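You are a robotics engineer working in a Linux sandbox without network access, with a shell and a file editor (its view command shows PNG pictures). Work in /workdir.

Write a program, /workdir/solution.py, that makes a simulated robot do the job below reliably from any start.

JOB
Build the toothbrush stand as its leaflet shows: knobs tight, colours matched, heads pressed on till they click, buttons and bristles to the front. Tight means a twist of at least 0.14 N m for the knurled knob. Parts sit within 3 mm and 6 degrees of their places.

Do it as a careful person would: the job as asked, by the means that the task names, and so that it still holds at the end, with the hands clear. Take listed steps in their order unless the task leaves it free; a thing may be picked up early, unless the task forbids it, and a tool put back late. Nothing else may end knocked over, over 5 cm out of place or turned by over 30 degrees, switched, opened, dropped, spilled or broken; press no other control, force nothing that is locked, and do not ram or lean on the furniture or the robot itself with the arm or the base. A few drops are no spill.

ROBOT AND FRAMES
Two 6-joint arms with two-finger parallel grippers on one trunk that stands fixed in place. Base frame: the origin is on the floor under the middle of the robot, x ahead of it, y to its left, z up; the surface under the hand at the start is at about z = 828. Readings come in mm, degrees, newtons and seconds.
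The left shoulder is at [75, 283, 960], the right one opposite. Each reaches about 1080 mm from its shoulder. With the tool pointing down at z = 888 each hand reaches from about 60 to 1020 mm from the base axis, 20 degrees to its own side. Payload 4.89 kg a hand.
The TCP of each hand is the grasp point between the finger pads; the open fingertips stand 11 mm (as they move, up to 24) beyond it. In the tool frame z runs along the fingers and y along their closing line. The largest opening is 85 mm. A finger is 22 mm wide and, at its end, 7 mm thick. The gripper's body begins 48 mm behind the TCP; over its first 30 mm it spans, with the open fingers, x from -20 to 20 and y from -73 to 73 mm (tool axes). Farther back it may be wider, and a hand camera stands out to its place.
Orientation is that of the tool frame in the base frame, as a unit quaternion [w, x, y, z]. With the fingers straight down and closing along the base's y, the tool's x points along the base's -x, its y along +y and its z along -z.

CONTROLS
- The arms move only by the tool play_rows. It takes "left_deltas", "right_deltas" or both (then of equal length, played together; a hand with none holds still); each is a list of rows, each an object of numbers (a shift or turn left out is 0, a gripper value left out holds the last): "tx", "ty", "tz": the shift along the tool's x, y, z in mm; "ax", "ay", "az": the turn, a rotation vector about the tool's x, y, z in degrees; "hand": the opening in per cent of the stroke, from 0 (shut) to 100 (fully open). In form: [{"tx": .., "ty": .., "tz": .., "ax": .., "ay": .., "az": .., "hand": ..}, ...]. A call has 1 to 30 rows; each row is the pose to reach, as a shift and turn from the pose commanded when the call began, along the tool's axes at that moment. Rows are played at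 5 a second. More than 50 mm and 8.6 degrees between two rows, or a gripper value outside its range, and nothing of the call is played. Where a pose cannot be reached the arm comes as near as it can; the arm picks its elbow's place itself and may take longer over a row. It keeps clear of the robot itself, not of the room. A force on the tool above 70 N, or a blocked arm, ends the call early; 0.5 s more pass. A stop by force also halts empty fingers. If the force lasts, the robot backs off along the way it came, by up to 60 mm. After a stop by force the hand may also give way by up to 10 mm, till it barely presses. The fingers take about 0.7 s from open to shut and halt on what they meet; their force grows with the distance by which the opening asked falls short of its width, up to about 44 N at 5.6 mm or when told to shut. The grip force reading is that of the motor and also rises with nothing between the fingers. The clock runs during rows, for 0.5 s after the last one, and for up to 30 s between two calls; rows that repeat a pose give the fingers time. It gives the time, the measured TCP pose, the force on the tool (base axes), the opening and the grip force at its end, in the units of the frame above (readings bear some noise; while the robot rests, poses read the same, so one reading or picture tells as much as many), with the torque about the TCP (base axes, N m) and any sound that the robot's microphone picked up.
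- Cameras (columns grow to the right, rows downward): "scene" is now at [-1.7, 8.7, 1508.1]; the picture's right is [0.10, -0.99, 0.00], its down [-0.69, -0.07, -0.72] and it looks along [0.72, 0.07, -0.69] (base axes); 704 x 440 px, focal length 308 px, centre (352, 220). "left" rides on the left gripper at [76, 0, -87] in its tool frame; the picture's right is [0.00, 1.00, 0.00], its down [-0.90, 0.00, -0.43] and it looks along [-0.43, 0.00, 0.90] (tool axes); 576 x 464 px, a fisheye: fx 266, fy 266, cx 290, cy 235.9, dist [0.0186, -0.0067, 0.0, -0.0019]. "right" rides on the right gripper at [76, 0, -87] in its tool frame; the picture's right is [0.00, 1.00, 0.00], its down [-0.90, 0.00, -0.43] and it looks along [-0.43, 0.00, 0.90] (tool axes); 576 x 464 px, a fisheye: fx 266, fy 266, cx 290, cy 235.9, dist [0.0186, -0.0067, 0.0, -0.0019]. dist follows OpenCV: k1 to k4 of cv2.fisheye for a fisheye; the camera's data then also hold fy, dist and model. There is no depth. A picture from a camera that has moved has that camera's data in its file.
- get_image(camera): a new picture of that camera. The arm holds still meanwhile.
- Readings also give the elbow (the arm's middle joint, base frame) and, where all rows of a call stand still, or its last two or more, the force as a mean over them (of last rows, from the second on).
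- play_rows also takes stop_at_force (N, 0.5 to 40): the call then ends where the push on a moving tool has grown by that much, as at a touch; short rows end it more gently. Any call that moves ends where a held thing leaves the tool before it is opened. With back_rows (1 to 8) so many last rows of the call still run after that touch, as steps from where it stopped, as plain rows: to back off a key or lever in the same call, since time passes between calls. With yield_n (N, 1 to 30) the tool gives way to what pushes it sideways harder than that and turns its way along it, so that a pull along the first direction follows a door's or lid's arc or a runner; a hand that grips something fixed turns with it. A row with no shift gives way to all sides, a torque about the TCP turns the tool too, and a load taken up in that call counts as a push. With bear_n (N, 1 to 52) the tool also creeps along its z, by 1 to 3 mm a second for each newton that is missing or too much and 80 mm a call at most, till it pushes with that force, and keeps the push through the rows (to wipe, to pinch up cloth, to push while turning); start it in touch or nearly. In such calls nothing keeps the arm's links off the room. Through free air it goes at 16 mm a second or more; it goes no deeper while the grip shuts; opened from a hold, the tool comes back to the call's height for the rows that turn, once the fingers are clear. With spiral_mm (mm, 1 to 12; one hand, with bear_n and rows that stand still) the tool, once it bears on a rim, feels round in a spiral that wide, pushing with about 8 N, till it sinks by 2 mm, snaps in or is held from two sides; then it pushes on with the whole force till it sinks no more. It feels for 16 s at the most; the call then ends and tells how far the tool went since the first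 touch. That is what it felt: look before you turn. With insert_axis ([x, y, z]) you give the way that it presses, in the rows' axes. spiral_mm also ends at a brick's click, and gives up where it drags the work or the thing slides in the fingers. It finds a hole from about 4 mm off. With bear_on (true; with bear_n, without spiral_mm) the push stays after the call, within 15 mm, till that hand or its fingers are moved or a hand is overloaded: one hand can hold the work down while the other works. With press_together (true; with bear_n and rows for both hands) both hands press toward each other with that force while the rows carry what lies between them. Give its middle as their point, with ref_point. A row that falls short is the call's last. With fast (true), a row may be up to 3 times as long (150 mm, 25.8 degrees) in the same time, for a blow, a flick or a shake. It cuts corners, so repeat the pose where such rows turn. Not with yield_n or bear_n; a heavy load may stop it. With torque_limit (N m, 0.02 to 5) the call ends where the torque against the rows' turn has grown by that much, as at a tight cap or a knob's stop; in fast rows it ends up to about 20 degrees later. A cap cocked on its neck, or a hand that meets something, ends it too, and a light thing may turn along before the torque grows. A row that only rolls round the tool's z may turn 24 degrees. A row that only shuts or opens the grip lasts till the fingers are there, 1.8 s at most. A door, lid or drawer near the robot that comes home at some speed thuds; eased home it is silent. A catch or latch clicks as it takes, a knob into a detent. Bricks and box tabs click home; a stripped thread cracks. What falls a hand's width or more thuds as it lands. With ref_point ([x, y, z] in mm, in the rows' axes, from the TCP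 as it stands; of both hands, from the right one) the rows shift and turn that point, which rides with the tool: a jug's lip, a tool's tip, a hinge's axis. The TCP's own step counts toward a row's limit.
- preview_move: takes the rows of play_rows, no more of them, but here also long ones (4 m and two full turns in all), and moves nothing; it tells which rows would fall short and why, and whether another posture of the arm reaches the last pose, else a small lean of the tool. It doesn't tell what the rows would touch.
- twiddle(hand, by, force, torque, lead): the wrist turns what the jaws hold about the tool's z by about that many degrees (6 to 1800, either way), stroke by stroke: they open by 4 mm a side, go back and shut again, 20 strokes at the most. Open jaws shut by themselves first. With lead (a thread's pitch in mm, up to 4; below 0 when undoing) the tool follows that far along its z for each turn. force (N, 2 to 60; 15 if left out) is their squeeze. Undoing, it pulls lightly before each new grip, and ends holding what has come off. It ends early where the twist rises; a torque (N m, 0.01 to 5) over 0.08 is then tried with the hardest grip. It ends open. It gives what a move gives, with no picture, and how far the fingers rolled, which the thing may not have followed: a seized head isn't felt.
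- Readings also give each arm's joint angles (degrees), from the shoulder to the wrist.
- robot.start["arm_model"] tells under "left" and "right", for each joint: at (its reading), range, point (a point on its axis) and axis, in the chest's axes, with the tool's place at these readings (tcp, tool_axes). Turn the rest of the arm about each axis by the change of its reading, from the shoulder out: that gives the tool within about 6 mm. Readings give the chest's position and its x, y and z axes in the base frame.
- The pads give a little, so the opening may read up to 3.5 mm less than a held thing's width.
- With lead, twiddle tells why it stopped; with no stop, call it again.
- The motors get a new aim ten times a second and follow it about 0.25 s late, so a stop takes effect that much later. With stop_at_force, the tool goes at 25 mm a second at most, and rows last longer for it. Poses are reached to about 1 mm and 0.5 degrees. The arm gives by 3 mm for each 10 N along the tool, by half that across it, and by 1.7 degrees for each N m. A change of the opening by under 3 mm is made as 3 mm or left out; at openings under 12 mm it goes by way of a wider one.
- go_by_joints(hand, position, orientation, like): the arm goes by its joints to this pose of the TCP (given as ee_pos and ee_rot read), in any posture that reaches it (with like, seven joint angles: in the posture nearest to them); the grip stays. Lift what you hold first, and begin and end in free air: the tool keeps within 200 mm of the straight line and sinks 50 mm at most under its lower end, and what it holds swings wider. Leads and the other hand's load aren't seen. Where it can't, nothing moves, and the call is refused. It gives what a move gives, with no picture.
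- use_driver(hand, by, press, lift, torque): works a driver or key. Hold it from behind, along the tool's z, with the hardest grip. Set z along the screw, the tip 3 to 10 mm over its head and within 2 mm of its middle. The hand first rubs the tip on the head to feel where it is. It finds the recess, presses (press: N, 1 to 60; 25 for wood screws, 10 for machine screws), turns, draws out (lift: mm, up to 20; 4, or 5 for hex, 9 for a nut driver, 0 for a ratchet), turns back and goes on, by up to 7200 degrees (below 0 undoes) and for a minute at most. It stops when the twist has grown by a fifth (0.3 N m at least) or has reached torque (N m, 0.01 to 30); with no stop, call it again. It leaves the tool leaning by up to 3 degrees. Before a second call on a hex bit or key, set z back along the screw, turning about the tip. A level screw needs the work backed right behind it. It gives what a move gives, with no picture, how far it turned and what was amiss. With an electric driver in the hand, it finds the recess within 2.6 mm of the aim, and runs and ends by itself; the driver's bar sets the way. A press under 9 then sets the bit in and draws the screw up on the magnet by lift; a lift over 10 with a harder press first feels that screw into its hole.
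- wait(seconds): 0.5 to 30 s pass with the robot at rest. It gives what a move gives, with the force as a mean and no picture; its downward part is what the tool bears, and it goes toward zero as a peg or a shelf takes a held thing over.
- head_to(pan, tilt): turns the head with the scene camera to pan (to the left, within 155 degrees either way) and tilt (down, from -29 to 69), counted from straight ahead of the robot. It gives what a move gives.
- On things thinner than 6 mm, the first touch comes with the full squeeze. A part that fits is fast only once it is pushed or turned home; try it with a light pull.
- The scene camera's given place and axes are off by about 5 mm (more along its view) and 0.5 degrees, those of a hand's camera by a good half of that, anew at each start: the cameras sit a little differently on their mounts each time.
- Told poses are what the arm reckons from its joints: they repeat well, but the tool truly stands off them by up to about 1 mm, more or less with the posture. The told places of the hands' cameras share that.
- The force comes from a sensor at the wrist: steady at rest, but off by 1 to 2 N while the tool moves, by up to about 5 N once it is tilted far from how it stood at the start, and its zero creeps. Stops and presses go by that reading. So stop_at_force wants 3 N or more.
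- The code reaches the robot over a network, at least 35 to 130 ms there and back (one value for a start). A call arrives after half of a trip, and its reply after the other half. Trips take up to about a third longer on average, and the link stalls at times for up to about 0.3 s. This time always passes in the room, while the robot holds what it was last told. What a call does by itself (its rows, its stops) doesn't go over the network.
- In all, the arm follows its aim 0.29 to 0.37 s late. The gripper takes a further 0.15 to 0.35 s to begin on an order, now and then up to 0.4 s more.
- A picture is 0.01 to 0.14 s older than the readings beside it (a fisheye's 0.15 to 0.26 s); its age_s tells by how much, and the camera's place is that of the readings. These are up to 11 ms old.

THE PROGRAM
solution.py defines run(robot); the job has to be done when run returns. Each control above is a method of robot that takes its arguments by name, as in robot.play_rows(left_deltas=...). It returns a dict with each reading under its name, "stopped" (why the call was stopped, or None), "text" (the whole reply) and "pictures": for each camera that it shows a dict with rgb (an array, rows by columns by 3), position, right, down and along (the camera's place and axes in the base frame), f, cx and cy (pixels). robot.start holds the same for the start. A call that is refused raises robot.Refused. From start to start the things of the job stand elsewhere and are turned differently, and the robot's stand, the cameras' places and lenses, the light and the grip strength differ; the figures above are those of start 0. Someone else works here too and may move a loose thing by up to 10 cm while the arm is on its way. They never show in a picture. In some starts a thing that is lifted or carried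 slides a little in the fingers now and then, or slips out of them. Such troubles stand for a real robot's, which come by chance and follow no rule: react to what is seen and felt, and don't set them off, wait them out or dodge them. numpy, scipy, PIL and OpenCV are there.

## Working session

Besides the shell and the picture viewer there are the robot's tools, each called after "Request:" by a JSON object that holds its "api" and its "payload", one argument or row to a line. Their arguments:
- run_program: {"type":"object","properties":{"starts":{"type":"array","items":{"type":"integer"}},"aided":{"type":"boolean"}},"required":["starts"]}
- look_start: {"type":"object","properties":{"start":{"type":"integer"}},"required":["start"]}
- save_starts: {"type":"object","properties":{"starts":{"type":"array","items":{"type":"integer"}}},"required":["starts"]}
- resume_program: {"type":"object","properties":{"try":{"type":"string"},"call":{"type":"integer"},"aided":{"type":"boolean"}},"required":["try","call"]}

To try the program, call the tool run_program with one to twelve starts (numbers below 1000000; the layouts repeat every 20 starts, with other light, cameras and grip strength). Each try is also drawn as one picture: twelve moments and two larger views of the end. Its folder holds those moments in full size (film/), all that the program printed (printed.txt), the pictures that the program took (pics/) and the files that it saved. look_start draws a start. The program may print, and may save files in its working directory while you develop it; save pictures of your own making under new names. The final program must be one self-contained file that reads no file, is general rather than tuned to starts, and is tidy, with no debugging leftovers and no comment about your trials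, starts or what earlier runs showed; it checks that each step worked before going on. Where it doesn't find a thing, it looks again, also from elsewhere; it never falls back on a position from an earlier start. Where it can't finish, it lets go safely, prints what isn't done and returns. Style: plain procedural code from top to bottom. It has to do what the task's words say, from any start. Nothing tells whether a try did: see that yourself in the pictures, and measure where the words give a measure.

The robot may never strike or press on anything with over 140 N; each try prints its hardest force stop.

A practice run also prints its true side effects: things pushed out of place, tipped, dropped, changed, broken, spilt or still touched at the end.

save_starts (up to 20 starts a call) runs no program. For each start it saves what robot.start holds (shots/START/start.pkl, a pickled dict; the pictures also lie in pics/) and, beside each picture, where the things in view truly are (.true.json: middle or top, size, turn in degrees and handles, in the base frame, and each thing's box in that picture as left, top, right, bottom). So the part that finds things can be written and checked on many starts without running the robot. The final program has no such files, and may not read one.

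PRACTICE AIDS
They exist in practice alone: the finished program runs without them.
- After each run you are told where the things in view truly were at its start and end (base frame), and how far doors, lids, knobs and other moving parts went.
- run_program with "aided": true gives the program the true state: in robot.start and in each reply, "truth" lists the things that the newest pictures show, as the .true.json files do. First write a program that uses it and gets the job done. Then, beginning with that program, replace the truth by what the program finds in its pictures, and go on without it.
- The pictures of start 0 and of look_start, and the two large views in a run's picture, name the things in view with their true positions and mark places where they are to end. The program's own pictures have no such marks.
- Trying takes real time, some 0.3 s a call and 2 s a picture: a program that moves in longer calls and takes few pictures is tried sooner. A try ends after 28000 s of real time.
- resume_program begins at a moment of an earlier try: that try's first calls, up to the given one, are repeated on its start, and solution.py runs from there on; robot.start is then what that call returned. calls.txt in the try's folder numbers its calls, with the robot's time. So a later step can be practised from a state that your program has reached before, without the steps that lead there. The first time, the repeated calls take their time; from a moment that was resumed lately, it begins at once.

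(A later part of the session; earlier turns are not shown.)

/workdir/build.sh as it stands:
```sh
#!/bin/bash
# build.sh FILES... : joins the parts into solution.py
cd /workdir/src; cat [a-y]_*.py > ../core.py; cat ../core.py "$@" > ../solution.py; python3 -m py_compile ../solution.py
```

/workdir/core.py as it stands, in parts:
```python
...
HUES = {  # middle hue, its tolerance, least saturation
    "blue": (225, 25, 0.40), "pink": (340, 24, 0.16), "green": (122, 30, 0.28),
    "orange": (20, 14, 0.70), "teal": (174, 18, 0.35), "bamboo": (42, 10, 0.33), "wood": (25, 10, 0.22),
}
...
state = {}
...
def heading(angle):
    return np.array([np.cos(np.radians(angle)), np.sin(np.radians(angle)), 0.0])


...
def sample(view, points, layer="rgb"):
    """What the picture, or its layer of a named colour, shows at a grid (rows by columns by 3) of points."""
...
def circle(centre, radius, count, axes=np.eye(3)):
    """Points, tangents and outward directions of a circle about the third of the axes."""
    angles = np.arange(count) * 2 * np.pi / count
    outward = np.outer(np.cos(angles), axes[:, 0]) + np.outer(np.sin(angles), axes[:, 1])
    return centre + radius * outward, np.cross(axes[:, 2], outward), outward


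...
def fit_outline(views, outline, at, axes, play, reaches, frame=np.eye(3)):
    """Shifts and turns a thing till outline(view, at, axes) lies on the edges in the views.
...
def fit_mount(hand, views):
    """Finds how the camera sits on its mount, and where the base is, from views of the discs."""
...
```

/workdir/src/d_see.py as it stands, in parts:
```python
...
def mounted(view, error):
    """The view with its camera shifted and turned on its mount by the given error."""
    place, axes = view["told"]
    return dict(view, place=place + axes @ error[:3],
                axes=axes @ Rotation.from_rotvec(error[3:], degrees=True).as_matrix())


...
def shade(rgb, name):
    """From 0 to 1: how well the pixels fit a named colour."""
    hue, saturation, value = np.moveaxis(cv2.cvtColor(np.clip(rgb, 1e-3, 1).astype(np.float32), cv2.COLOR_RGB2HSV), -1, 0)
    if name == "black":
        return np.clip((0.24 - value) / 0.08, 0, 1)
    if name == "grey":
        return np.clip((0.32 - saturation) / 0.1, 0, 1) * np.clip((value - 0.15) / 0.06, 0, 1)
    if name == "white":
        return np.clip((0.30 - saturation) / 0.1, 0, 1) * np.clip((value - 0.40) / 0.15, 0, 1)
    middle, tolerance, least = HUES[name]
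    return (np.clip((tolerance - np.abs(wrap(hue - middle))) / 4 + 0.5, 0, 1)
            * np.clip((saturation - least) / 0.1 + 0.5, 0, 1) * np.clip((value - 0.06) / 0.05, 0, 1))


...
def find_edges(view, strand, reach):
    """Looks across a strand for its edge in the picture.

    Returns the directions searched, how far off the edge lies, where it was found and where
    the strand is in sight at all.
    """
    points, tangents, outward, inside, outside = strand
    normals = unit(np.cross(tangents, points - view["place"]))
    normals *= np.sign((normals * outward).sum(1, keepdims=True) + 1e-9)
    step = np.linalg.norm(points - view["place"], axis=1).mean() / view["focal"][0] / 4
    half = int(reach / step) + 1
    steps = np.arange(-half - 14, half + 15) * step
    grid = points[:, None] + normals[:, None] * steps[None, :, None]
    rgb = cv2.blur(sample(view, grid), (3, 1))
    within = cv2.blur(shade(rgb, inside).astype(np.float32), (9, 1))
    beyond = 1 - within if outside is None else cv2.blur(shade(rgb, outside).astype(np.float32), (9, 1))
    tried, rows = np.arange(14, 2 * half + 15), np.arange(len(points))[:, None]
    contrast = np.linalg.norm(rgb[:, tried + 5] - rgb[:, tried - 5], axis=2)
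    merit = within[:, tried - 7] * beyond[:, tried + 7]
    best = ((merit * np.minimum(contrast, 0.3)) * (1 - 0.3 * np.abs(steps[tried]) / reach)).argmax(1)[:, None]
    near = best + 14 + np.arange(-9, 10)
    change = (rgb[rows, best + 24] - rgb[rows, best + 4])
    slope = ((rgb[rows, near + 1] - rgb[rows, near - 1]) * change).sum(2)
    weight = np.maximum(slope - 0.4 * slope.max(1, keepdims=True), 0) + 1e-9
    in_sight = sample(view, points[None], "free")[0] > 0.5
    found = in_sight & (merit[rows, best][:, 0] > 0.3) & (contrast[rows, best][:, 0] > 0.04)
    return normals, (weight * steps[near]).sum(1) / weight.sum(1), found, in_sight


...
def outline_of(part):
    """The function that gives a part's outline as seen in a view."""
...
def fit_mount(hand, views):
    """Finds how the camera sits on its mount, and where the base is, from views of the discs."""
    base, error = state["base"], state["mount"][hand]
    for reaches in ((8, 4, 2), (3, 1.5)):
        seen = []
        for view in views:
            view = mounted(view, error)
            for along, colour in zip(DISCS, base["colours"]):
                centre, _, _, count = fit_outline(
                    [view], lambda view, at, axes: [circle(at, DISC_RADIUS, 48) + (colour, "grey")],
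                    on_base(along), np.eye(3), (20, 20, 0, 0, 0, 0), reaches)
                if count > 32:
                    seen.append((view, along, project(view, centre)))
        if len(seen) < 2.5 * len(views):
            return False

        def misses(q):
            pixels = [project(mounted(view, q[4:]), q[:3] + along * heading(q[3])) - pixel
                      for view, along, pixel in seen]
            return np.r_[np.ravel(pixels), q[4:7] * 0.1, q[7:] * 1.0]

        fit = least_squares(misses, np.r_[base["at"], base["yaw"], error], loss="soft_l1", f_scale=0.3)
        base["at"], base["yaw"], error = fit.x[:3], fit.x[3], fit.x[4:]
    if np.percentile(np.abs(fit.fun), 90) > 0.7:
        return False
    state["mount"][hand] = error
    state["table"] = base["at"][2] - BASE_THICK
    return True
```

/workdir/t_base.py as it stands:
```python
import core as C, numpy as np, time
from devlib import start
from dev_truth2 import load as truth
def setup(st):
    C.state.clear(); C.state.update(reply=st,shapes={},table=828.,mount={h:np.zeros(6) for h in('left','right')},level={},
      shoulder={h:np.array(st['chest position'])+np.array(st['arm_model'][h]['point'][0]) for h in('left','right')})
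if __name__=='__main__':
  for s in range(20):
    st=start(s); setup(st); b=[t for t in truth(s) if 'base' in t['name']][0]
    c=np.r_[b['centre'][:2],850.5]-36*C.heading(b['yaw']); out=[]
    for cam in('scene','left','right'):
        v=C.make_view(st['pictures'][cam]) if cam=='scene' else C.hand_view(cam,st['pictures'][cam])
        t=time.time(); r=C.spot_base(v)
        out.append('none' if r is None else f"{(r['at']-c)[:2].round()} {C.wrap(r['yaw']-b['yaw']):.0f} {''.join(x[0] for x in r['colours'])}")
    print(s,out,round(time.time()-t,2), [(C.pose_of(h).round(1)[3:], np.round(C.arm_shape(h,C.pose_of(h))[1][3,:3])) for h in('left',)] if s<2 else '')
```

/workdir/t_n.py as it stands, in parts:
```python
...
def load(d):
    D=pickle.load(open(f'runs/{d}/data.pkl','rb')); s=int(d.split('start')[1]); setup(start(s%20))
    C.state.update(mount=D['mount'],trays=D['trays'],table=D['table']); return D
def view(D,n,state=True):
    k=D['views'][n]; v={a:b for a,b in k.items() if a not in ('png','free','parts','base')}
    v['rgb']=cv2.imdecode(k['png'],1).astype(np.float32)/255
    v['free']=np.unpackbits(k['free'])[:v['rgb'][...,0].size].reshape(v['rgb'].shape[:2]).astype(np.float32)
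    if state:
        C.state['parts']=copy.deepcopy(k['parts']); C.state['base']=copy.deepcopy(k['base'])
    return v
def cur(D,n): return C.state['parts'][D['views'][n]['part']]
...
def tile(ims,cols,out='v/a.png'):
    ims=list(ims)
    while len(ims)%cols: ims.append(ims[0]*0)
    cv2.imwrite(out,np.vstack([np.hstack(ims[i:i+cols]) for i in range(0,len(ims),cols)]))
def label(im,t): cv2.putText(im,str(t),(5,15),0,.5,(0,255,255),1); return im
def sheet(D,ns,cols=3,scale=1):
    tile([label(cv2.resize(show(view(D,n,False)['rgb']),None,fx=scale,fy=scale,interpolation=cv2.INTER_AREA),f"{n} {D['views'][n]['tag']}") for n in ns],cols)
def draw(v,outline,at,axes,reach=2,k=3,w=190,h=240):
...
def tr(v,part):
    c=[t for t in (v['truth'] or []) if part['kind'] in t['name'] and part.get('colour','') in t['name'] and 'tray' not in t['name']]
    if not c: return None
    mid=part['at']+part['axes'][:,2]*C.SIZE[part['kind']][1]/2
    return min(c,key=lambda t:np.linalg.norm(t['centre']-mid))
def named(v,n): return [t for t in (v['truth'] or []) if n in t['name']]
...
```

View /workdir/v/a.png

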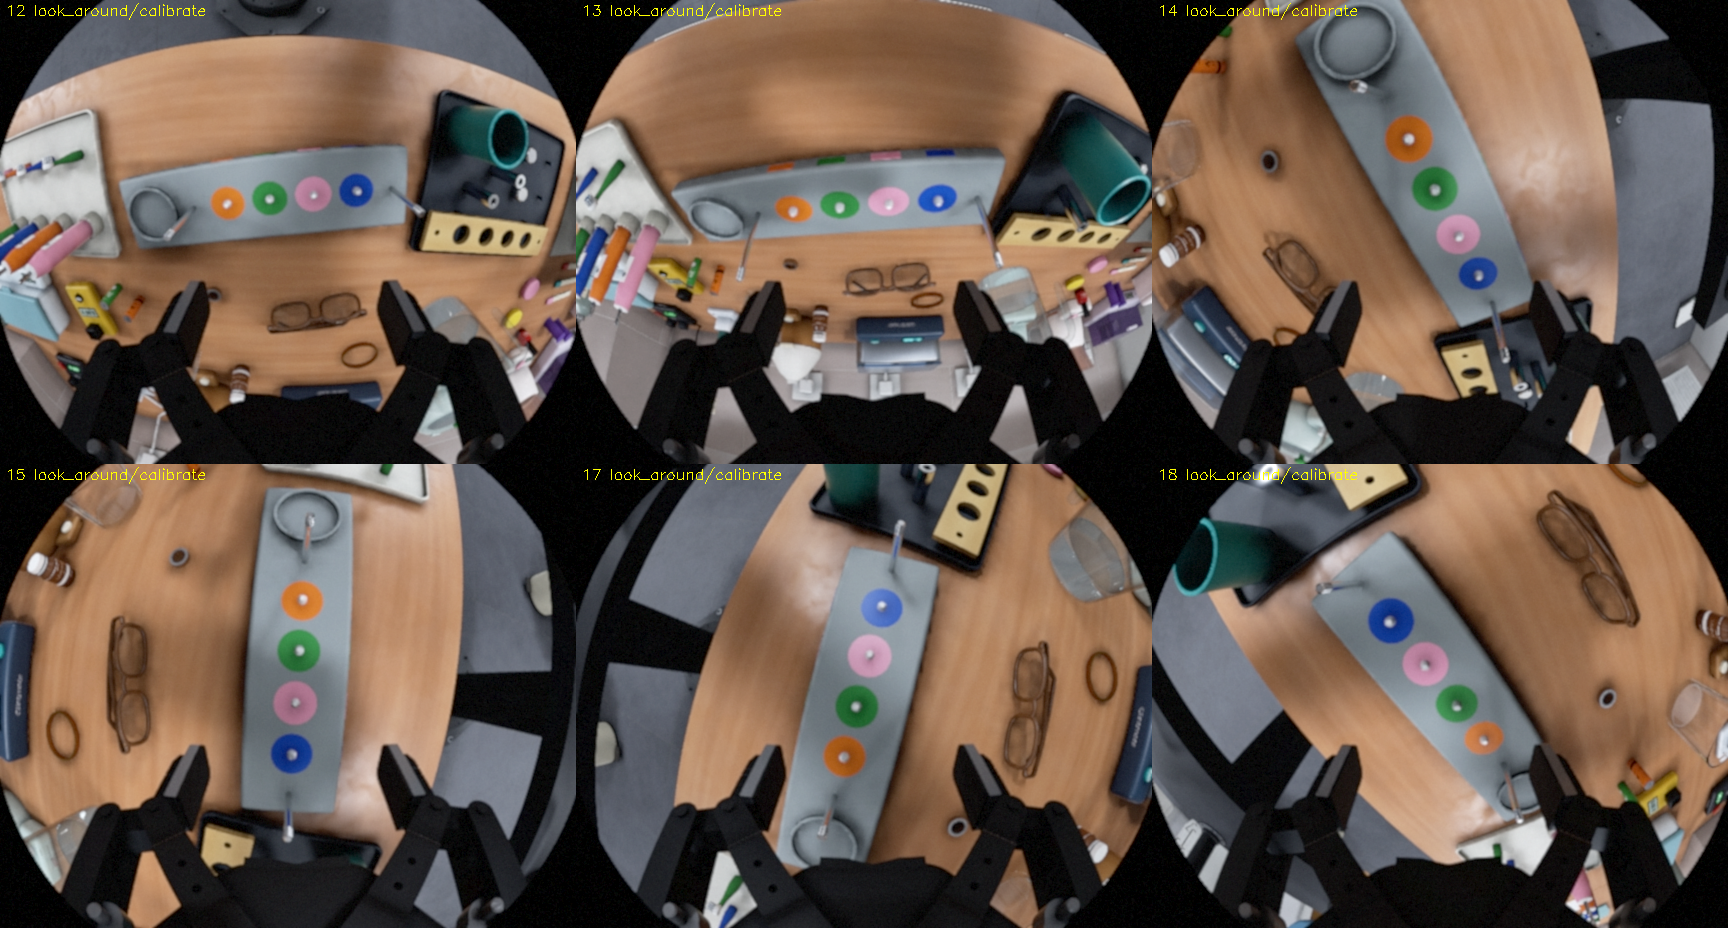

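```bash
cd /workdir; cat > t_wb.py <<'E'
from t_n import *
for d in ('011_start12','011_start0','011_start4','011_start17'):
    D=load(d)
    for n,k in enumerate(D['views']):
        if 'calibrate' not in k['tag'] or n%4: continue
        v=view(D,n); b=named(v,'base')[0]; c=np.r_[b['centre'][:2],850.4]-36*C.heading(b['yaw'])
        P=np.array([[c+a*C.heading(b['yaw'])+x*C.heading(b['yaw']+90) for a in range(-90,91,10) for x in(-30,30)]])
        rgb=np.median(C.sample(v,P)[0],0); hsv=cv2.cvtColor(rgb[None,None],cv2.COLOR_RGB2HSV)[0,0]
        o=[]
        for a in C.DISCS:
            P=C.circle(c+a*C.heading(b['yaw']),13,20)[0][None]; q=np.median(C.sample(v,P)[0],0); o.append(cv2.cvtColor(q[None,None],cv2.COLOR_RGB2HSV)[0,0].round(2).tolist())
        print(d,n,k['hand'],rgb.round(2),hsv.round(2),[[round(x[0]),round(x[1],2)] for x in o])
E
python3 t_wb.py
```

```text
011_start12 0 right [0.6  0.66 0.7 ] [2.0731e+02 1.4000e-01 7.0000e-01] [[224, 0.88], [326, 0.28], [130, 0.71], [26, 0.88]]
011_start12 4 right [0.5  0.55 0.59] [2.0638e+02 1.4000e-01 5.9000e-01] [[224, 0.83], [325, 0.28], [131, 0.72], [26, 0.88]]
011_start12 12 left [0.36 0.4  0.43] [2.0354e+02 1.6000e-01 4.3000e-01] [[226, 0.95], [331, 0.4], [130, 0.75], [25, 0.88]]
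011_start12 16 left [0.45 0.5  0.54] [2.0557e+02 1.7000e-01 5.4000e-01] [[226, 0.95], [328, 0.35], [131, 0.72], [27, 0.88]]
011_start12 20 left [0.37 0.42 0.45] [2.0502e+02 1.7000e-01 4.5000e-01] [[226, 0.95], [331, 0.4], [130, 0.74], [26, 0.88]]
011_start12 24 left [0.45 0.5  0.54] [2.0403e+02 1.7000e-01 5.4000e-01] [[226, 0.95], [327, 0.34], [131, 0.71], [26, 0.88]]
011_start0 0 right [0.53 0.59 0.58] [1.7475e+02 9.0000e-02 5.9000e-01] [[223, 0.87], [332, 0.26], [127, 0.72], [28, 0.89]]
011_start0 4 right [0.55 0.61 0.61] [1.7748e+02 9.0000e-02 6.1000e-01] [[223, 0.83], [331, 0.26], [127, 0.72], [27, 0.89]]
011_start0 12 left [0.35 0.35 0.33] [7.751e+01 7.000e-02 3.500e-01] [[223, 0.91], [349, 0.45], [122, 0.75], [24, 0.93]]
011_start0 16 left [0.4  0.41 0.38] [8.213e+01 8.000e-02 4.100e-01] [[223, 0.93], [349, 0.43], [122, 0.7], [25, 0.9]]
011_start4 0 right [0.62 0.59 0.54] [41.99  0.12  0.62] [[222, 0.85], [353, 0.33], [119, 0.67], [25, 0.91]]
011_start4 4 right [0.66 0.63 0.57] [38.49  0.13  0.66] [[27, 0.53], [352, 0.31], [119, 0.63], [21, 0.93]]
011_start4 12 left [0.41 0.44 0.42] [1.3428e+02 7.0000e-02 4.4000e-01] [[224, 0.93], [344, 0.38], [124, 0.72], [23, 0.93]]
011_start4 16 left [0.38 0.4  0.38] [1.3036e+02 7.0000e-02 4.0000e-01] [[223, 0.93], [344, 0.39], [124, 0.73], [48, 0.81]]
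011_start17 0 right [0.66 0.7  0.7 ] [1.873e+02 5.000e-02 7.000e-01] [[222, 0.88], [336, 0.24], [127, 0.66], [31, 0.73]]
011_start17 4 right [0.76 0.8  0.8 ] [1.7879e+02 4.0000e-02 8.0000e-01] [[222, 0.88], [325, 0.17], [126, 0.6], [32, 0.58]]
011_start17 12 left [0.45 0.47 0.47] [1.8284e+02 4.0000e-02 4.7000e-01] [[223, 0.89], [338, 0.33], [126, 0.71], [23, 0.92]]
011_start17 16 left [0.63 0.64 0.64] [1.7463e+02 2.0000e-02 6.4000e-01] [[222, 0.87], [339, 0.25], [126, 0.63], [21, 0.77]]
```

```bash
cd /workdir; cat > t_m.py <<'E'
from t_n import *
from scipy.optimize import least_squares
d=sys.argv[1]; D=load(d); ns=range(int(sys.argv[2]),int(sys.argv[2])+8)
views=[view(D,n) for n in ns]; hand=D['views'][ns[0]]['hand']; C.state['mount'][hand]=np.zeros(6)
b=named(views[0],'base')[0]; print('true',np.r_[b['centre'][:2],850.4]-36*C.heading(b['yaw']),b['yaw'],C.state['base'])
f=C.fit_outline
def g(*a,**k):
    r=f(*a,**k); print(r[3],end=' '); return r
C.fit_outline=g
ls=C.least_squares
def h(*a,**k):
    r=ls(*a,**k); print('\n',r.x.round(2),np.percentile(abs(r.fun),[50,90,100]).round(2)); return r
C.least_squares=h
print(C.fit_mount(hand,views))
E
python3 t_m.py 011_start12 12;python3 t_m.py 011_start12 0; python3 t_m.py 011_start17 0; python3 t_m.py 011_start17 12;  python3 t_m.py 011_start0 12; python3 t_m.py 011_start4 12
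```

```text
true [639.23697532  64.80278823 850.4       ] -84.0 {'at': array([642.        ,  68.        , 851.02925592]), 'yaw': -84.0, 'colours': ['blue', 'pink', 'green', 'orange']}
32 48 45 42 44 48 48 48 28 48 33 44 24 48 32 27 23 48 31 28 42 48 36 30 30 48 29 31 32 48 40 48 False
true [639.23697532  64.80278823 850.4       ] -84.0 {'at': array([642. ,  65. , 850.5]), 'yaw': -84.0, 'colours': ['blue', 'pink', 'green', 'orange']}
48 48 48 48 48 48 48 48 48 48 48 48 48 48 48 48 48 48 48 48 48 48 48 48 48 37 48 48 48 48 48 48 
 [ 6.3933e+02  6.5160e+01  8.5100e+02 -8.4060e+01  2.7000e+00 -6.6000e-01
 -5.3000e-01  1.2000e-01 -2.6000e-01 -8.0000e-02] [0.1  0.27 0.81]
48 48 48 48 48 48 48 48 48 48 48 48 48 48 48 48 48 48 48 48 48 48 48 48 48 36 48 48 48 48 48 48 
 [ 6.3933e+02  6.5150e+01  8.5103e+02 -8.4070e+01  2.7100e+00 -6.5000e-01
 -5.5000e-01  1.2000e-01 -2.6000e-01 -8.0000e-02] [0.1  0.27 0.81]
True
true [678.16381311 -11.36838713 850.4       ] 128.0 {'at': array([684. , -13. , 850.5]), 'yaw': 128.0, 'colours': ['blue', 'pink', 'green', 'orange']}
48 48 48 41 48 48 48 48 46 48 42 33 30 48 35 0 34 48 39 0 28 48 34 0 43 32 0 0 48 48 48 47 
 [ 6.7821e+02 -1.2110e+01  8.5058e+02  1.2772e+02 -9.0000e-01 -2.0400e+00
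 -6.6600e+00  2.1000e-01  2.3000e-01  1.0000e-02] [0.12 0.25 0.67]
48 48 48 46 48 48 48 48 48 48 48 48 48 48 48 0 48 48 48 0 48 48 48 0 48 35 0 0 48 48 48 48 
 [ 6.7824e+02 -1.2150e+01  8.5047e+02  1.2772e+02 -1.0100e+00 -1.4900e+00
 -6.8400e+00  3.2000e-01  2.5000e-01 -0.0000e+00] [0.12 0.22 0.68]
True
true [678.16381311 -11.36838713 850.4       ] 128.0 {'at': array([675.        , -16.        , 850.47216989]), 'yaw': 128.0, 'colours': ['blue', 'pink', 'green', 'orange']}
48 48 48 48 48 48 48 48 48 48 48 48 48 48 48 48 48 48 48 34 48 48 48 17 48 48 48 48 48 48 48 48 
 [ 6.7726e+02 -1.1590e+01  8.5046e+02  1.2753e+02  2.5700e+00  1.3400e+00
  5.0000e-01 -1.9000e-01  3.4000e-01  2.7000e-01] [0.1  0.23 0.34]
48 48 48 48 48 48 48 48 48 48 48 48 48 48 48 48 48 48 48 34 48 48 48 17 48 48 48 48 48 48 48 48 
 [ 6.7726e+02 -1.1590e+01  8.5039e+02  1.2751e+02  2.5700e+00  1.3300e+00
  5.5000e-01 -1.9000e-01  3.4000e-01  2.8000e-01] [0.1  0.23 0.34]
True
true [656.48876695 113.91230581 850.4       ] -86.0 {'at': array([654.        , 113.        , 850.67202808]), 'yaw': -86.0, 'colours': ['blue', 'pink', 'green', 'orange']}
48 48 48 48 48 48 48 48 48 48 48 48 48 48 48 48 48 48 48 48 48 48 48 48 48 48 48 48 48 48 48 48 
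 [ 6.5681e+02  1.1448e+02  8.5070e+02 -8.6180e+01  3.1000e-01  1.8800e+00
  1.0800e+00  3.0000e-02 -1.9000e-01 -2.0000e-02] [0.13 0.28 0.38]
48 48 48 48 48 48 48 48 48 48 48 48 48 48 48 48 48 48 48 48 48 48 48 48 48 48 48 48 48 48 48 48 
 [ 6.5681e+02  1.1448e+02  8.5068e+02 -8.6180e+01  3.3000e-01  1.8600e+00
  1.1000e+00  3.0000e-02 -1.9000e-01 -2.0000e-02] [0.13 0.28 0.38]
True
true [844.38729636 -29.26833854 850.4       ] -97.0 {'at': array([846.        , -31.        , 850.49599407]), 'yaw': -98.0, 'colours': ['blue', 'pink', 'green', 'orange']}
48 48 48 48 48 48 48 48 48 48 48 48 48 48 48 48 48 48 29 12 40 0 23 14 48 48 48 41 48 48 48 48 
 [ 8.4456e+02 -2.9550e+01  8.4997e+02 -9.7240e+01  4.3000e-01 -1.6900e+00
 -1.1600e+00 -8.0000e-02  8.0000e-02  8.0000e-02] [0.05 0.13 0.18]
48 48 48 48 48 48 48 48 48 48 48 48 48 48 48 48 48 48 29 12 40 0 23 15 48 48 48 41 48 48 48 48 
 [ 8.4455e+02 -2.9540e+01  8.5000e+02 -9.7260e+01  4.3000e-01 -1.6400e+00
 -1.2000e+00 -7.0000e-02  7.0000e-02  1.0000e-01] [0.04 0.13 0.17]
True
```

```bash
cd /workdir; cat > t_m2.py <<'E'
from t_n import *
D=load('011_start12'); ims=[]
for n in (15,16,3):
    v=view(D,n); b=named(v,'base')[0]; c=np.r_[b['centre'][:2],850.4]-36*C.heading(b['yaw'])
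    for a,col in zip(C.DISCS,C.COLOURS):
        ol=lambda view,at,axes:[C.circle(at,18.5,48)+(col,None)]
        at,A,sh,cnt=C.fit_outline([v],ol,c+a*C.heading(b['yaw']),np.eye(3),(20,20,0,0,0,0),(8,4,2))
        ol2=lambda view,at,axes:[C.circle(at,18.5,48)+(col,'grey')]
        im=draw(v,ol2,at,A,k=6,w=170,h=170); ims.append(label(im,f'{n} {cnt}'))
        if n==15:
            P=at+np.outer(np.arange(14,25,.8),C.heading(b['yaw']+90)); print(col,cv2.cvtColor(np.clip(C.sample(v,P[None]),0,1),cv2.COLOR_RGB2HSV)[0,:,1].round(2))
tile(ims,4)
E
python3 t_m2.py
```

```text
blue [0.97 0.97 0.96 0.88 0.71 0.5  0.35 0.25 0.19 0.16 0.16 0.17 0.18 0.17]
pink [0.44 0.44 0.42 0.39 0.35 0.27 0.14 0.09 0.14 0.17 0.16 0.16 0.16 0.17]
green [0.74 0.73 0.71 0.66 0.53 0.35 0.22 0.16 0.15 0.15 0.16 0.16 0.16 0.16]
orange [0.9  0.9  0.87 0.8  0.65 0.42 0.17 0.04 0.13 0.16 0.17 0.16 0.16 0.17]
```

View /workdir/v/a.png

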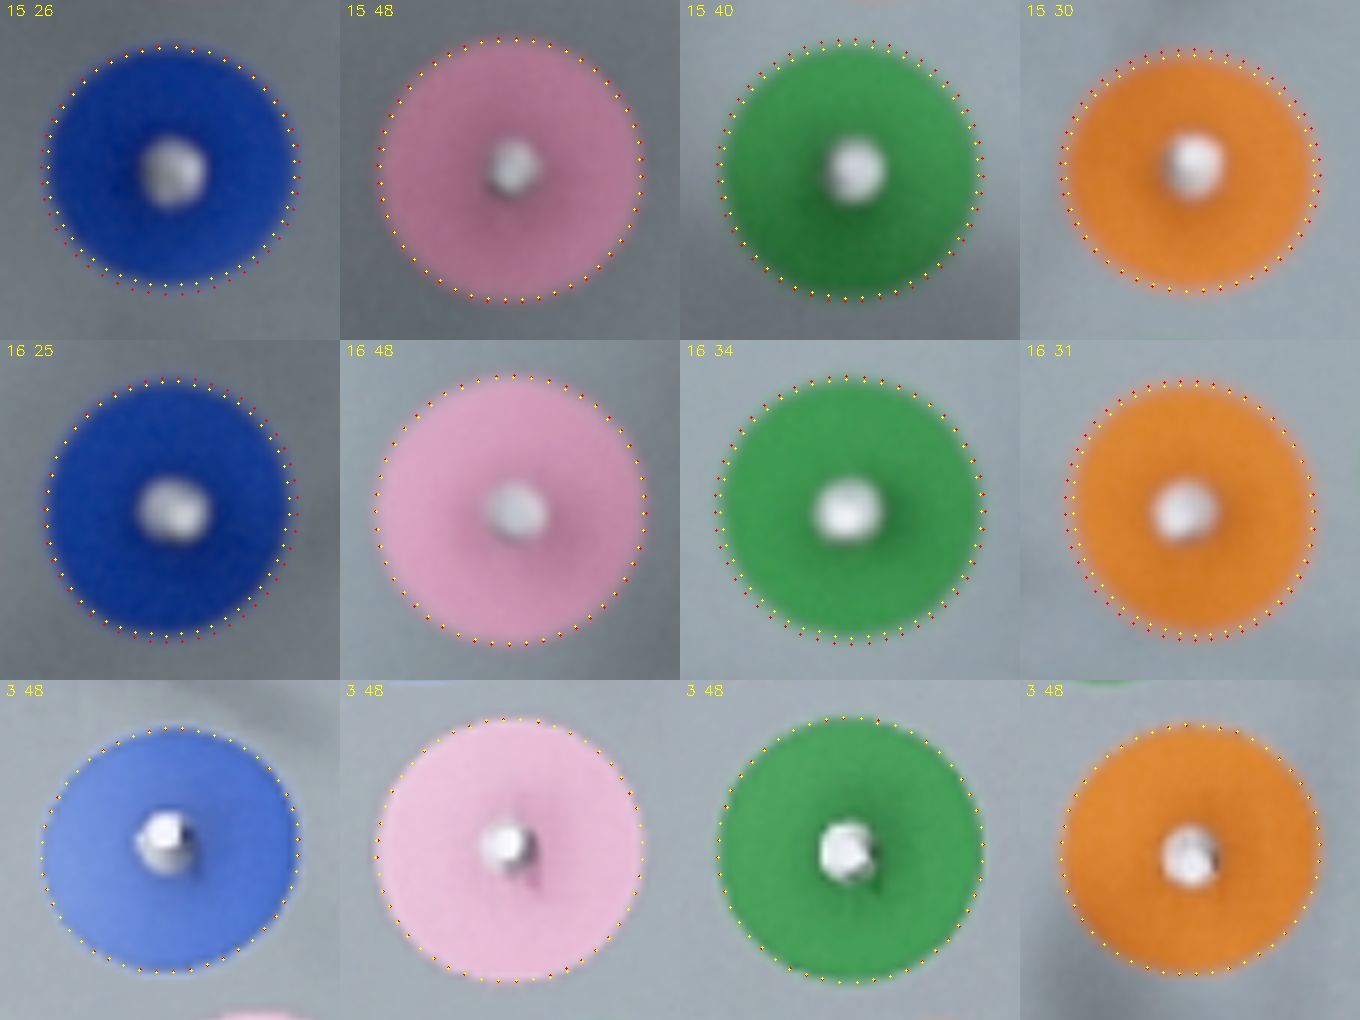

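```bash
cd /workdir; python3 - <<'E'
import re
s=open('src/d_see.py').read()
s=s.replace('''    change = (rgb[rows, best + 24] - rgb[rows, best + 4])
    slope = ((rgb[rows, near + 1] - rgb[rows, near - 1]) * change).sum(2)
''','''    light = np.maximum(rgb, 0) ** state.get("G", 2.2)  # the lens blurs light, not pixel values
    change = light[rows, best + 24] - light[rows, best + 4]
    slope = ((light[rows, near + 1] - light[rows, near - 1]) * change).sum(2)
''')
open('src/d_see.py','w').write(s)
E
./build.sh dev.txt; cat > t_m3.py <<'E'
from t_n import *
for d,ns in (('011_start12',(15,16,3,4)),('011_start0',(3,15)),('011_start4',(3,15)),('011_start17',(0,15))):
  D=load(d)
  for n in ns:
    v=view(D,n); v=C.mounted(v,D['mount'][v['hand']]); b=named(v,'base')[0]; c=np.r_[b['centre'][:2],850.4]-36*C.heading(b['yaw']); out=[]
    for G in (1,1.6,2.2):
      C.state['G']=G; o=[]
      for a,col in zip(C.DISCS,C.state['base']['colours']):
        ol=lambda view,at,axes:[C.circle(at,18.5,48)+(col,'grey')]
        at,A,sh,cnt=C.fit_outline([v],ol,c+a*C.heading(b['yaw']),np.eye(3),(20,20,0,0,0,0),(8,4,2))
        nn,off,f,_=C.find_edges(v,ol(v,at,A)[0],2); o.append(f'{off[f].mean():5.2f}' if f.any() else '  nan')
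      out.append(' '.join(o))
    print(d,n,' | '.join(out))
E
python3 t_m3.py
```

```text
011_start12 15 -0.77 -0.31 -0.68 -0.66 | -0.48 -0.45 -0.46 -0.42 | -0.22 -0.59 -0.28 -0.35
011_start12 16 -0.75 -0.26 -0.68 -0.68 | -0.45 -0.38 -0.47 -0.42 | -0.21 -0.50 -0.30 -0.34
011_start12 3  0.05  0.13 -0.01 -0.02 |  0.13  0.08  0.11  0.13 |  0.17  0.02  0.22  0.14
011_start12 4 -0.00  0.13  0.00 -0.03 |  0.14  0.08  0.13  0.14 |  0.30  0.03  0.23  0.17
011_start0 3 -0.09  0.07 -0.10 -0.15 |  0.01  0.02  0.06  0.01 |  0.11 -0.04  0.17  0.01
011_start0 15 -0.02 -0.00 -0.03 -0.05 |  0.16 -0.09  0.11  0.03 |  0.33 -0.19  0.22 -0.05
011_start4 3 -0.14  0.15 -0.13 -0.09 |  0.01  0.11  0.01  0.05 |  0.14  0.06  0.12  0.03
011_start4 15 -0.16  0.07 -0.16 -0.17 |  0.07 -0.03 -0.00 -0.00 |  0.27 -0.14  0.13  0.02
011_start17 0 -0.28  0.08 -0.23 -0.21 | -0.02  0.01 -0.04 -0.02 |  0.19 -0.06  0.11  0.07
011_start17 15 -0.16  0.06 -0.07 -0.09 |  0.03 -0.02  0.09 -0.02 |  0.20 -0.10  0.21 -0.09
```

```bash
cd /workdir; python3 - <<'E'
s=open('src/d_see.py').read()
s=s.replace('state.get("G", 2.2)','1.6')
s=s.replace('''    middle, tolerance, least = HUES[name]
''','''    middle, tolerance, least = HUES[name]
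    least = least * (1 - 0.3 * np.clip((value - 0.9) / 0.08, 0, 1))  # glare bleaches colours
''')
s=s.replace("(20, 20, 0, 0, 0, 0), reaches)","(20, 20, 10, 0, 0, 0), reaches)")
open('src/d_see.py','w').write(s)
E
./build.sh dev.txt; python3 t_m.py 011_start12 12;python3 t_m.py 011_start12 0; python3 t_m.py 011_start17 0; python3 t_m.py 011_start4 12; python3 t_m.py 011_start4 0
cat > t_h.py <<'E'
from t_n import *
D=load('011_start4'); ims=[]
for n,k in enumerate(D['views']):
    if k['tag'].startswith('aim'):
        v=view(D,n); p=cur(D,n)
        if p['kind']!='handle': continue
        pl,ax=v['tool']; p['at'],p['axes']=pl+ax@p['grip'][0],ax@p['grip'][1]; t=tr(v,p)
        print(n,p['colour'],(p['at']+75*p['axes'][:,2]-t['centre']).round(1),t)
        if len(ims)<4 and n not in(46,51,54): ims.append(label(draw(v,C.outline_of(p),p['at'],p['axes'],k=4,w=220,h=480),n))
tile(ims,4)
E
python3 t_h.py
```

```text
true [639.23697532  64.80278823 850.4       ] -84.0 {'at': array([642.        ,  68.        , 851.02925592]), 'yaw': -84.0, 'colours': ['blue', 'pink', 'green', 'orange']}
48 48 48 48 48 48 48 48 48 48 48 48 48 48 48 48 48 48 48 48 48 48 48 48 48 48 48 35 48 48 48 48 
 [ 6.3916e+02  6.5650e+01  8.5022e+02 -8.4180e+01 -2.7200e+00 -2.1900e+00
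 -5.1300e+00 -1.3000e-01  3.3000e-01  1.8000e-01] [0.1  0.36 0.53]
48 48 48 48 48 48 48 48 48 48 48 48 48 48 48 48 48 48 48 48 48 48 48 48 48 48 48 35 48 48 48 48 
 [ 6.3916e+02  6.5650e+01  8.5022e+02 -8.4180e+01 -2.7400e+00 -2.2100e+00
 -5.1400e+00 -1.4000e-01  3.3000e-01  1.9000e-01] [0.1  0.36 0.53]
True
true [639.23697532  64.80278823 850.4       ] -84.0 {'at': array([642. ,  65. , 850.5]), 'yaw': -84.0, 'colours': ['blue', 'pink', 'green', 'orange']}
48 48 48 48 48 48 48 48 48 48 48 48 48 48 48 48 48 48 48 48 48 48 48 48 48 37 48 48 48 48 48 48 
 [ 6.3934e+02  6.5160e+01  8.5105e+02 -8.4090e+01  2.8000e+00 -7.0000e-01
 -5.8000e-01  1.1000e-01 -2.9000e-01 -7.0000e-02] [0.1  0.28 0.8 ]
48 48 48 48 48 48 48 48 48 48 48 48 48 48 48 48 48 48 48 48 48 48 48 48 48 36 48 48 48 48 48 48 
 [ 6.3934e+02  6.5160e+01  8.5105e+02 -8.4090e+01  2.8100e+00 -6.9000e-01
 -5.8000e-01  1.1000e-01 -2.9000e-01 -7.0000e-02] [0.1  0.28 0.8 ]
True
true [678.16381311 -11.36838713 850.4       ] 128.0 {'at': array([684. , -13. , 850.5]), 'yaw': 128.0, 'colours': ['blue', 'pink', 'green', 'orange']}
48 48 48 48 48 48 48 48 48 48 48 48 48 48 48 0 48 48 48 35 48 48 48 26 48 41 0 0 48 48 48 48 
 [ 6.7824e+02 -1.2150e+01  8.5045e+02  1.2771e+02 -9.2000e-01 -1.4600e+00
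 -6.8200e+00  3.2000e-01  2.3000e-01 -0.0000e+00] [0.13 0.22 0.68]
48 48 48 48 48 48 48 48 48 48 48 48 48 48 48 0 48 48 48 34 48 48 48 26 48 40 0 0 48 48 48 48 
 [ 6.7825e+02 -1.2150e+01  8.5046e+02  1.2771e+02 -9.2000e-01 -1.4500e+00
 -6.8300e+00  3.2000e-01  2.3000e-01 -0.0000e+00] [0.13 0.22 0.68]
True
true [844.38729636 -29.26833854 850.4       ] -97.0 {'at': array([846.        , -31.        , 850.49599407]), 'yaw': -98.0, 'colours': ['blue', 'pink', 'green', 'orange']}
48 48 48 48 48 48 48 48 48 48 48 48 48 48 48 48 48 48 29 12 40 0 23 15 48 48 48 41 48 48 48 48 
 [ 8.4456e+02 -2.9540e+01  8.5000e+02 -9.7260e+01  4.7000e-01 -1.6400e+00
 -1.2200e+00 -8.0000e-02  6.0000e-02  1.1000e-01] [0.05 0.14 0.2 ]
48 48 48 48 48 48 48 48 48 48 48 48 48 48 48 48 48 48 29 12 40 0 23 15 48 48 48 41 48 48 48 48 
 [ 8.4456e+02 -2.9540e+01  8.5000e+02 -9.7260e+01  4.6000e-01 -1.6400e+00
 -1.2200e+00 -8.0000e-02  7.0000e-02  1.1000e-01] [0.05 0.14 0.19]
True
true [844.38729636 -29.26833854 850.4       ] -97.0 {'at': array([843. , -31. , 850.5]), 'yaw': -98.0, 'colours': ['blue', 'pink', 'green', 'orange']}
48 48 48 48 48 48 48 48 48 48 48 48 48 48 48 48 0 39 48 48 21 29 0 48 48 48 48 48 48 48 48 48 
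 [ 8.4450e+02 -3.0990e+01  8.5052e+02 -9.7260e+01  1.1300e+00  2.8100e+00
 -3.0100e+00  8.0000e-02 -1.0000e-02  1.5000e-01] [0.12 0.3  0.34]
48 48 48 48 48 48 48 48 48 48 48 48 48 48 48 48 0 39 48 48 21 29 0 48 48 48 48 48 48 48 48 48 
 [ 8.4450e+02 -3.0990e+01  8.5051e+02 -9.7260e+01  1.1200e+00  2.8100e+00
 -3.0200e+00  8.0000e-02 -1.0000e-02  1.5000e-01] [0.12 0.29 0.34]
True
42 blue [ 1.1  0.7 -0.1] {'name': 'blue brush handle', 'centre': [850.0, 36.0, 1000.0], 'size': [26.0, 26.0, 150.0], 'yaw': -96.0, 'tilt': 1, 'foot_top_z': [925.0, 1076.0]}
43 blue [1.1 1.1 0.2] {'name': 'blue brush handle', 'centre': [852.0, 34.0, 991.0], 'size': [26.0, 26.0, 150.0], 'yaw': -97.0, 'tilt': 1, 'foot_top_z': [916.0, 1067.0]}
46 pink [ 1.3 -0.6 -0.9] {'name': 'pink brush handle', 'centre': [847.0, -9.0, 1001.0], 'size': [26.0, 26.0, 150.0], 'yaw': -97.0, 'tilt': 1, 'foot_top_z': [926.0, 1076.0]}
47 pink [ 1.6  1.1 -0.1] {'name': 'pink brush handle', 'centre': [847.0, -11.0, 992.0], 'size': [26.0, 26.0, 150.0], 'yaw': -97.0, 'tilt': 1, 'foot_top_z': [917.0, 1067.0]}
50 green [ 0.7  0.4 -0.1] {'name': 'green brush handle', 'centre': [842.0, -54.0, 1000.0], 'size': [26.0, 26.0, 150.0], 'yaw': -97.0, 'tilt': 0, 'foot_top_z': [925.0, 1075.0]}
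51 green [ 1.5  0.9 -0.5] {'name': 'green brush handle', 'centre': [840.0, -55.0, 992.0], 'size': [26.0, 26.0, 150.0], 'yaw': -97.0, 'tilt': 1, 'foot_top_z': [917.0, 1068.0]}
53 green [ 0.5  0.1 -0.7] {'name': 'green brush handle', 'centre': [842.0, -54.0, 1001.0], 'size': [26.0, 26.0, 150.0], 'yaw': -97.0, 'tilt': 1, 'foot_top_z': [926.0, 1076.0]}
54 green [ 2.2  1.2 -0.2] {'name': 'green brush handle', 'centre': [840.0, -55.0, 992.0], 'size': [26.0, 26.0, 150.0], 'yaw': -98.0, 'tilt': 1, 'foot_top_z': [917.0, 1068.0]}
57 orange [-0.2 -0.3 -0.1] {'name': 'orange brush handle', 'centre': [836.0, -98.0, 1001.0], 'size': [26.0, 26.0, 150.0], 'yaw': -97.0, 'tilt': 1, 'foot_top_z': [926.0, 1077.0]}
```

View /workdir/v/a.png

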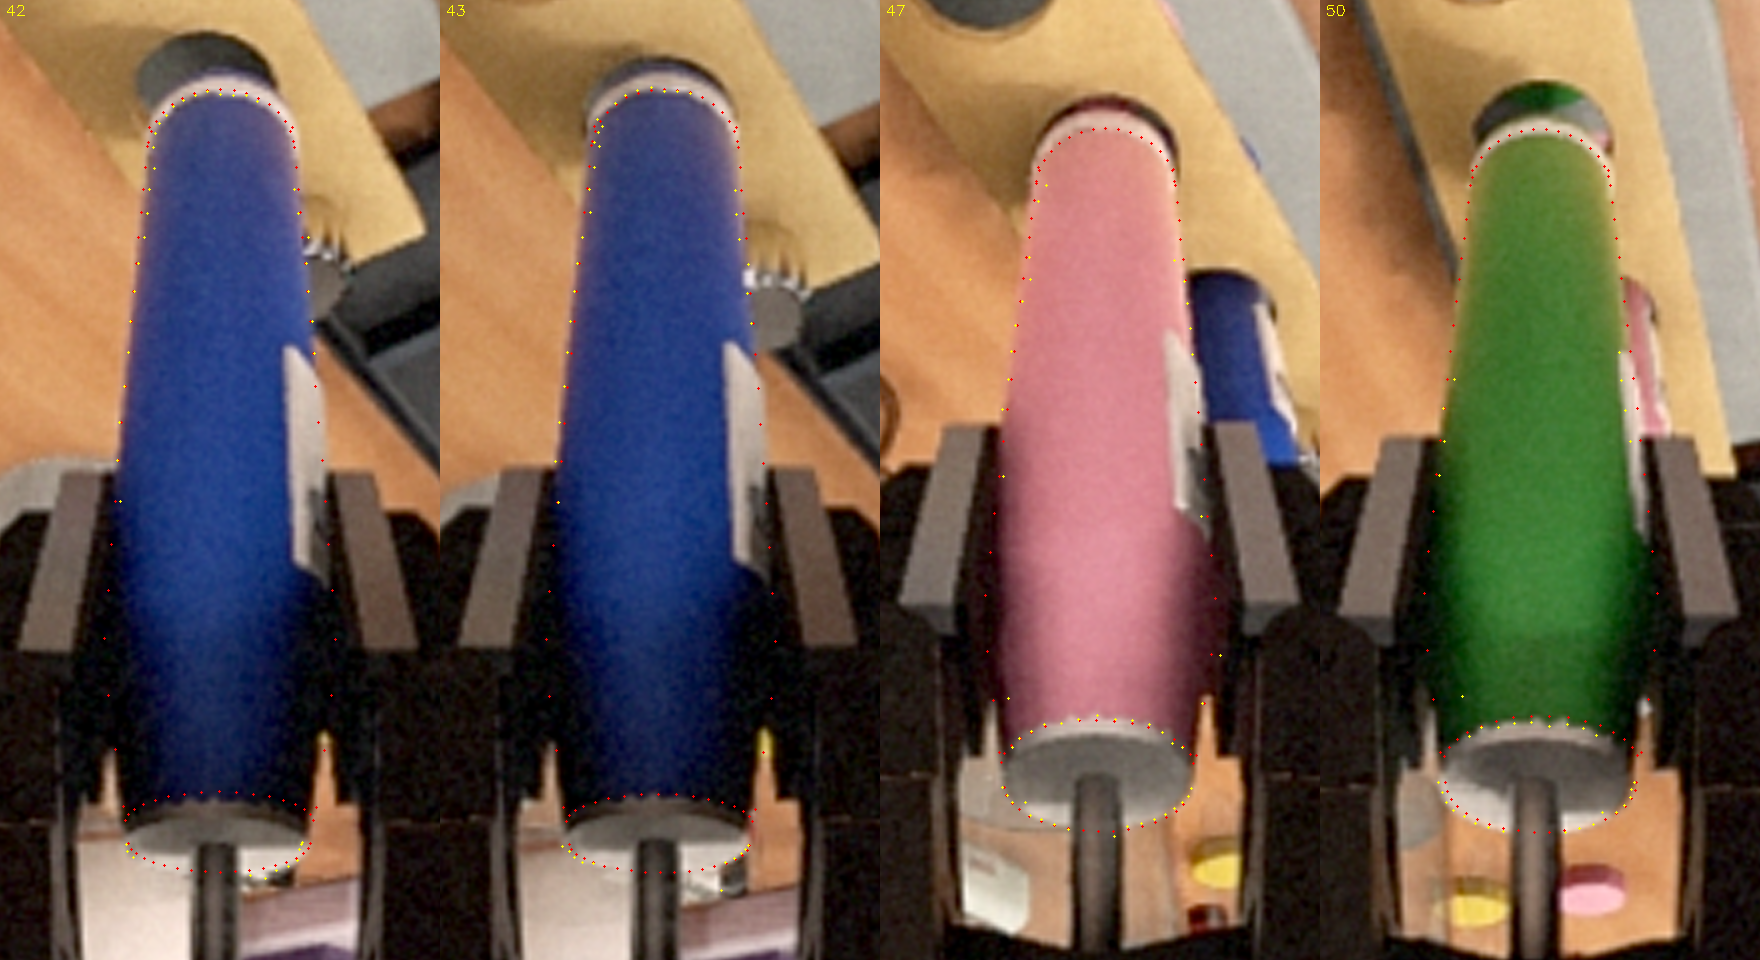

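```bash
cd /workdir; cat > t_h2.py <<'E'
from t_n import *
D=load('011_start4')
sheet(D,[44,45,58,60,62,70,73,75,77],3)
E
python3 t_h2.py
```

```text
(no output)
```

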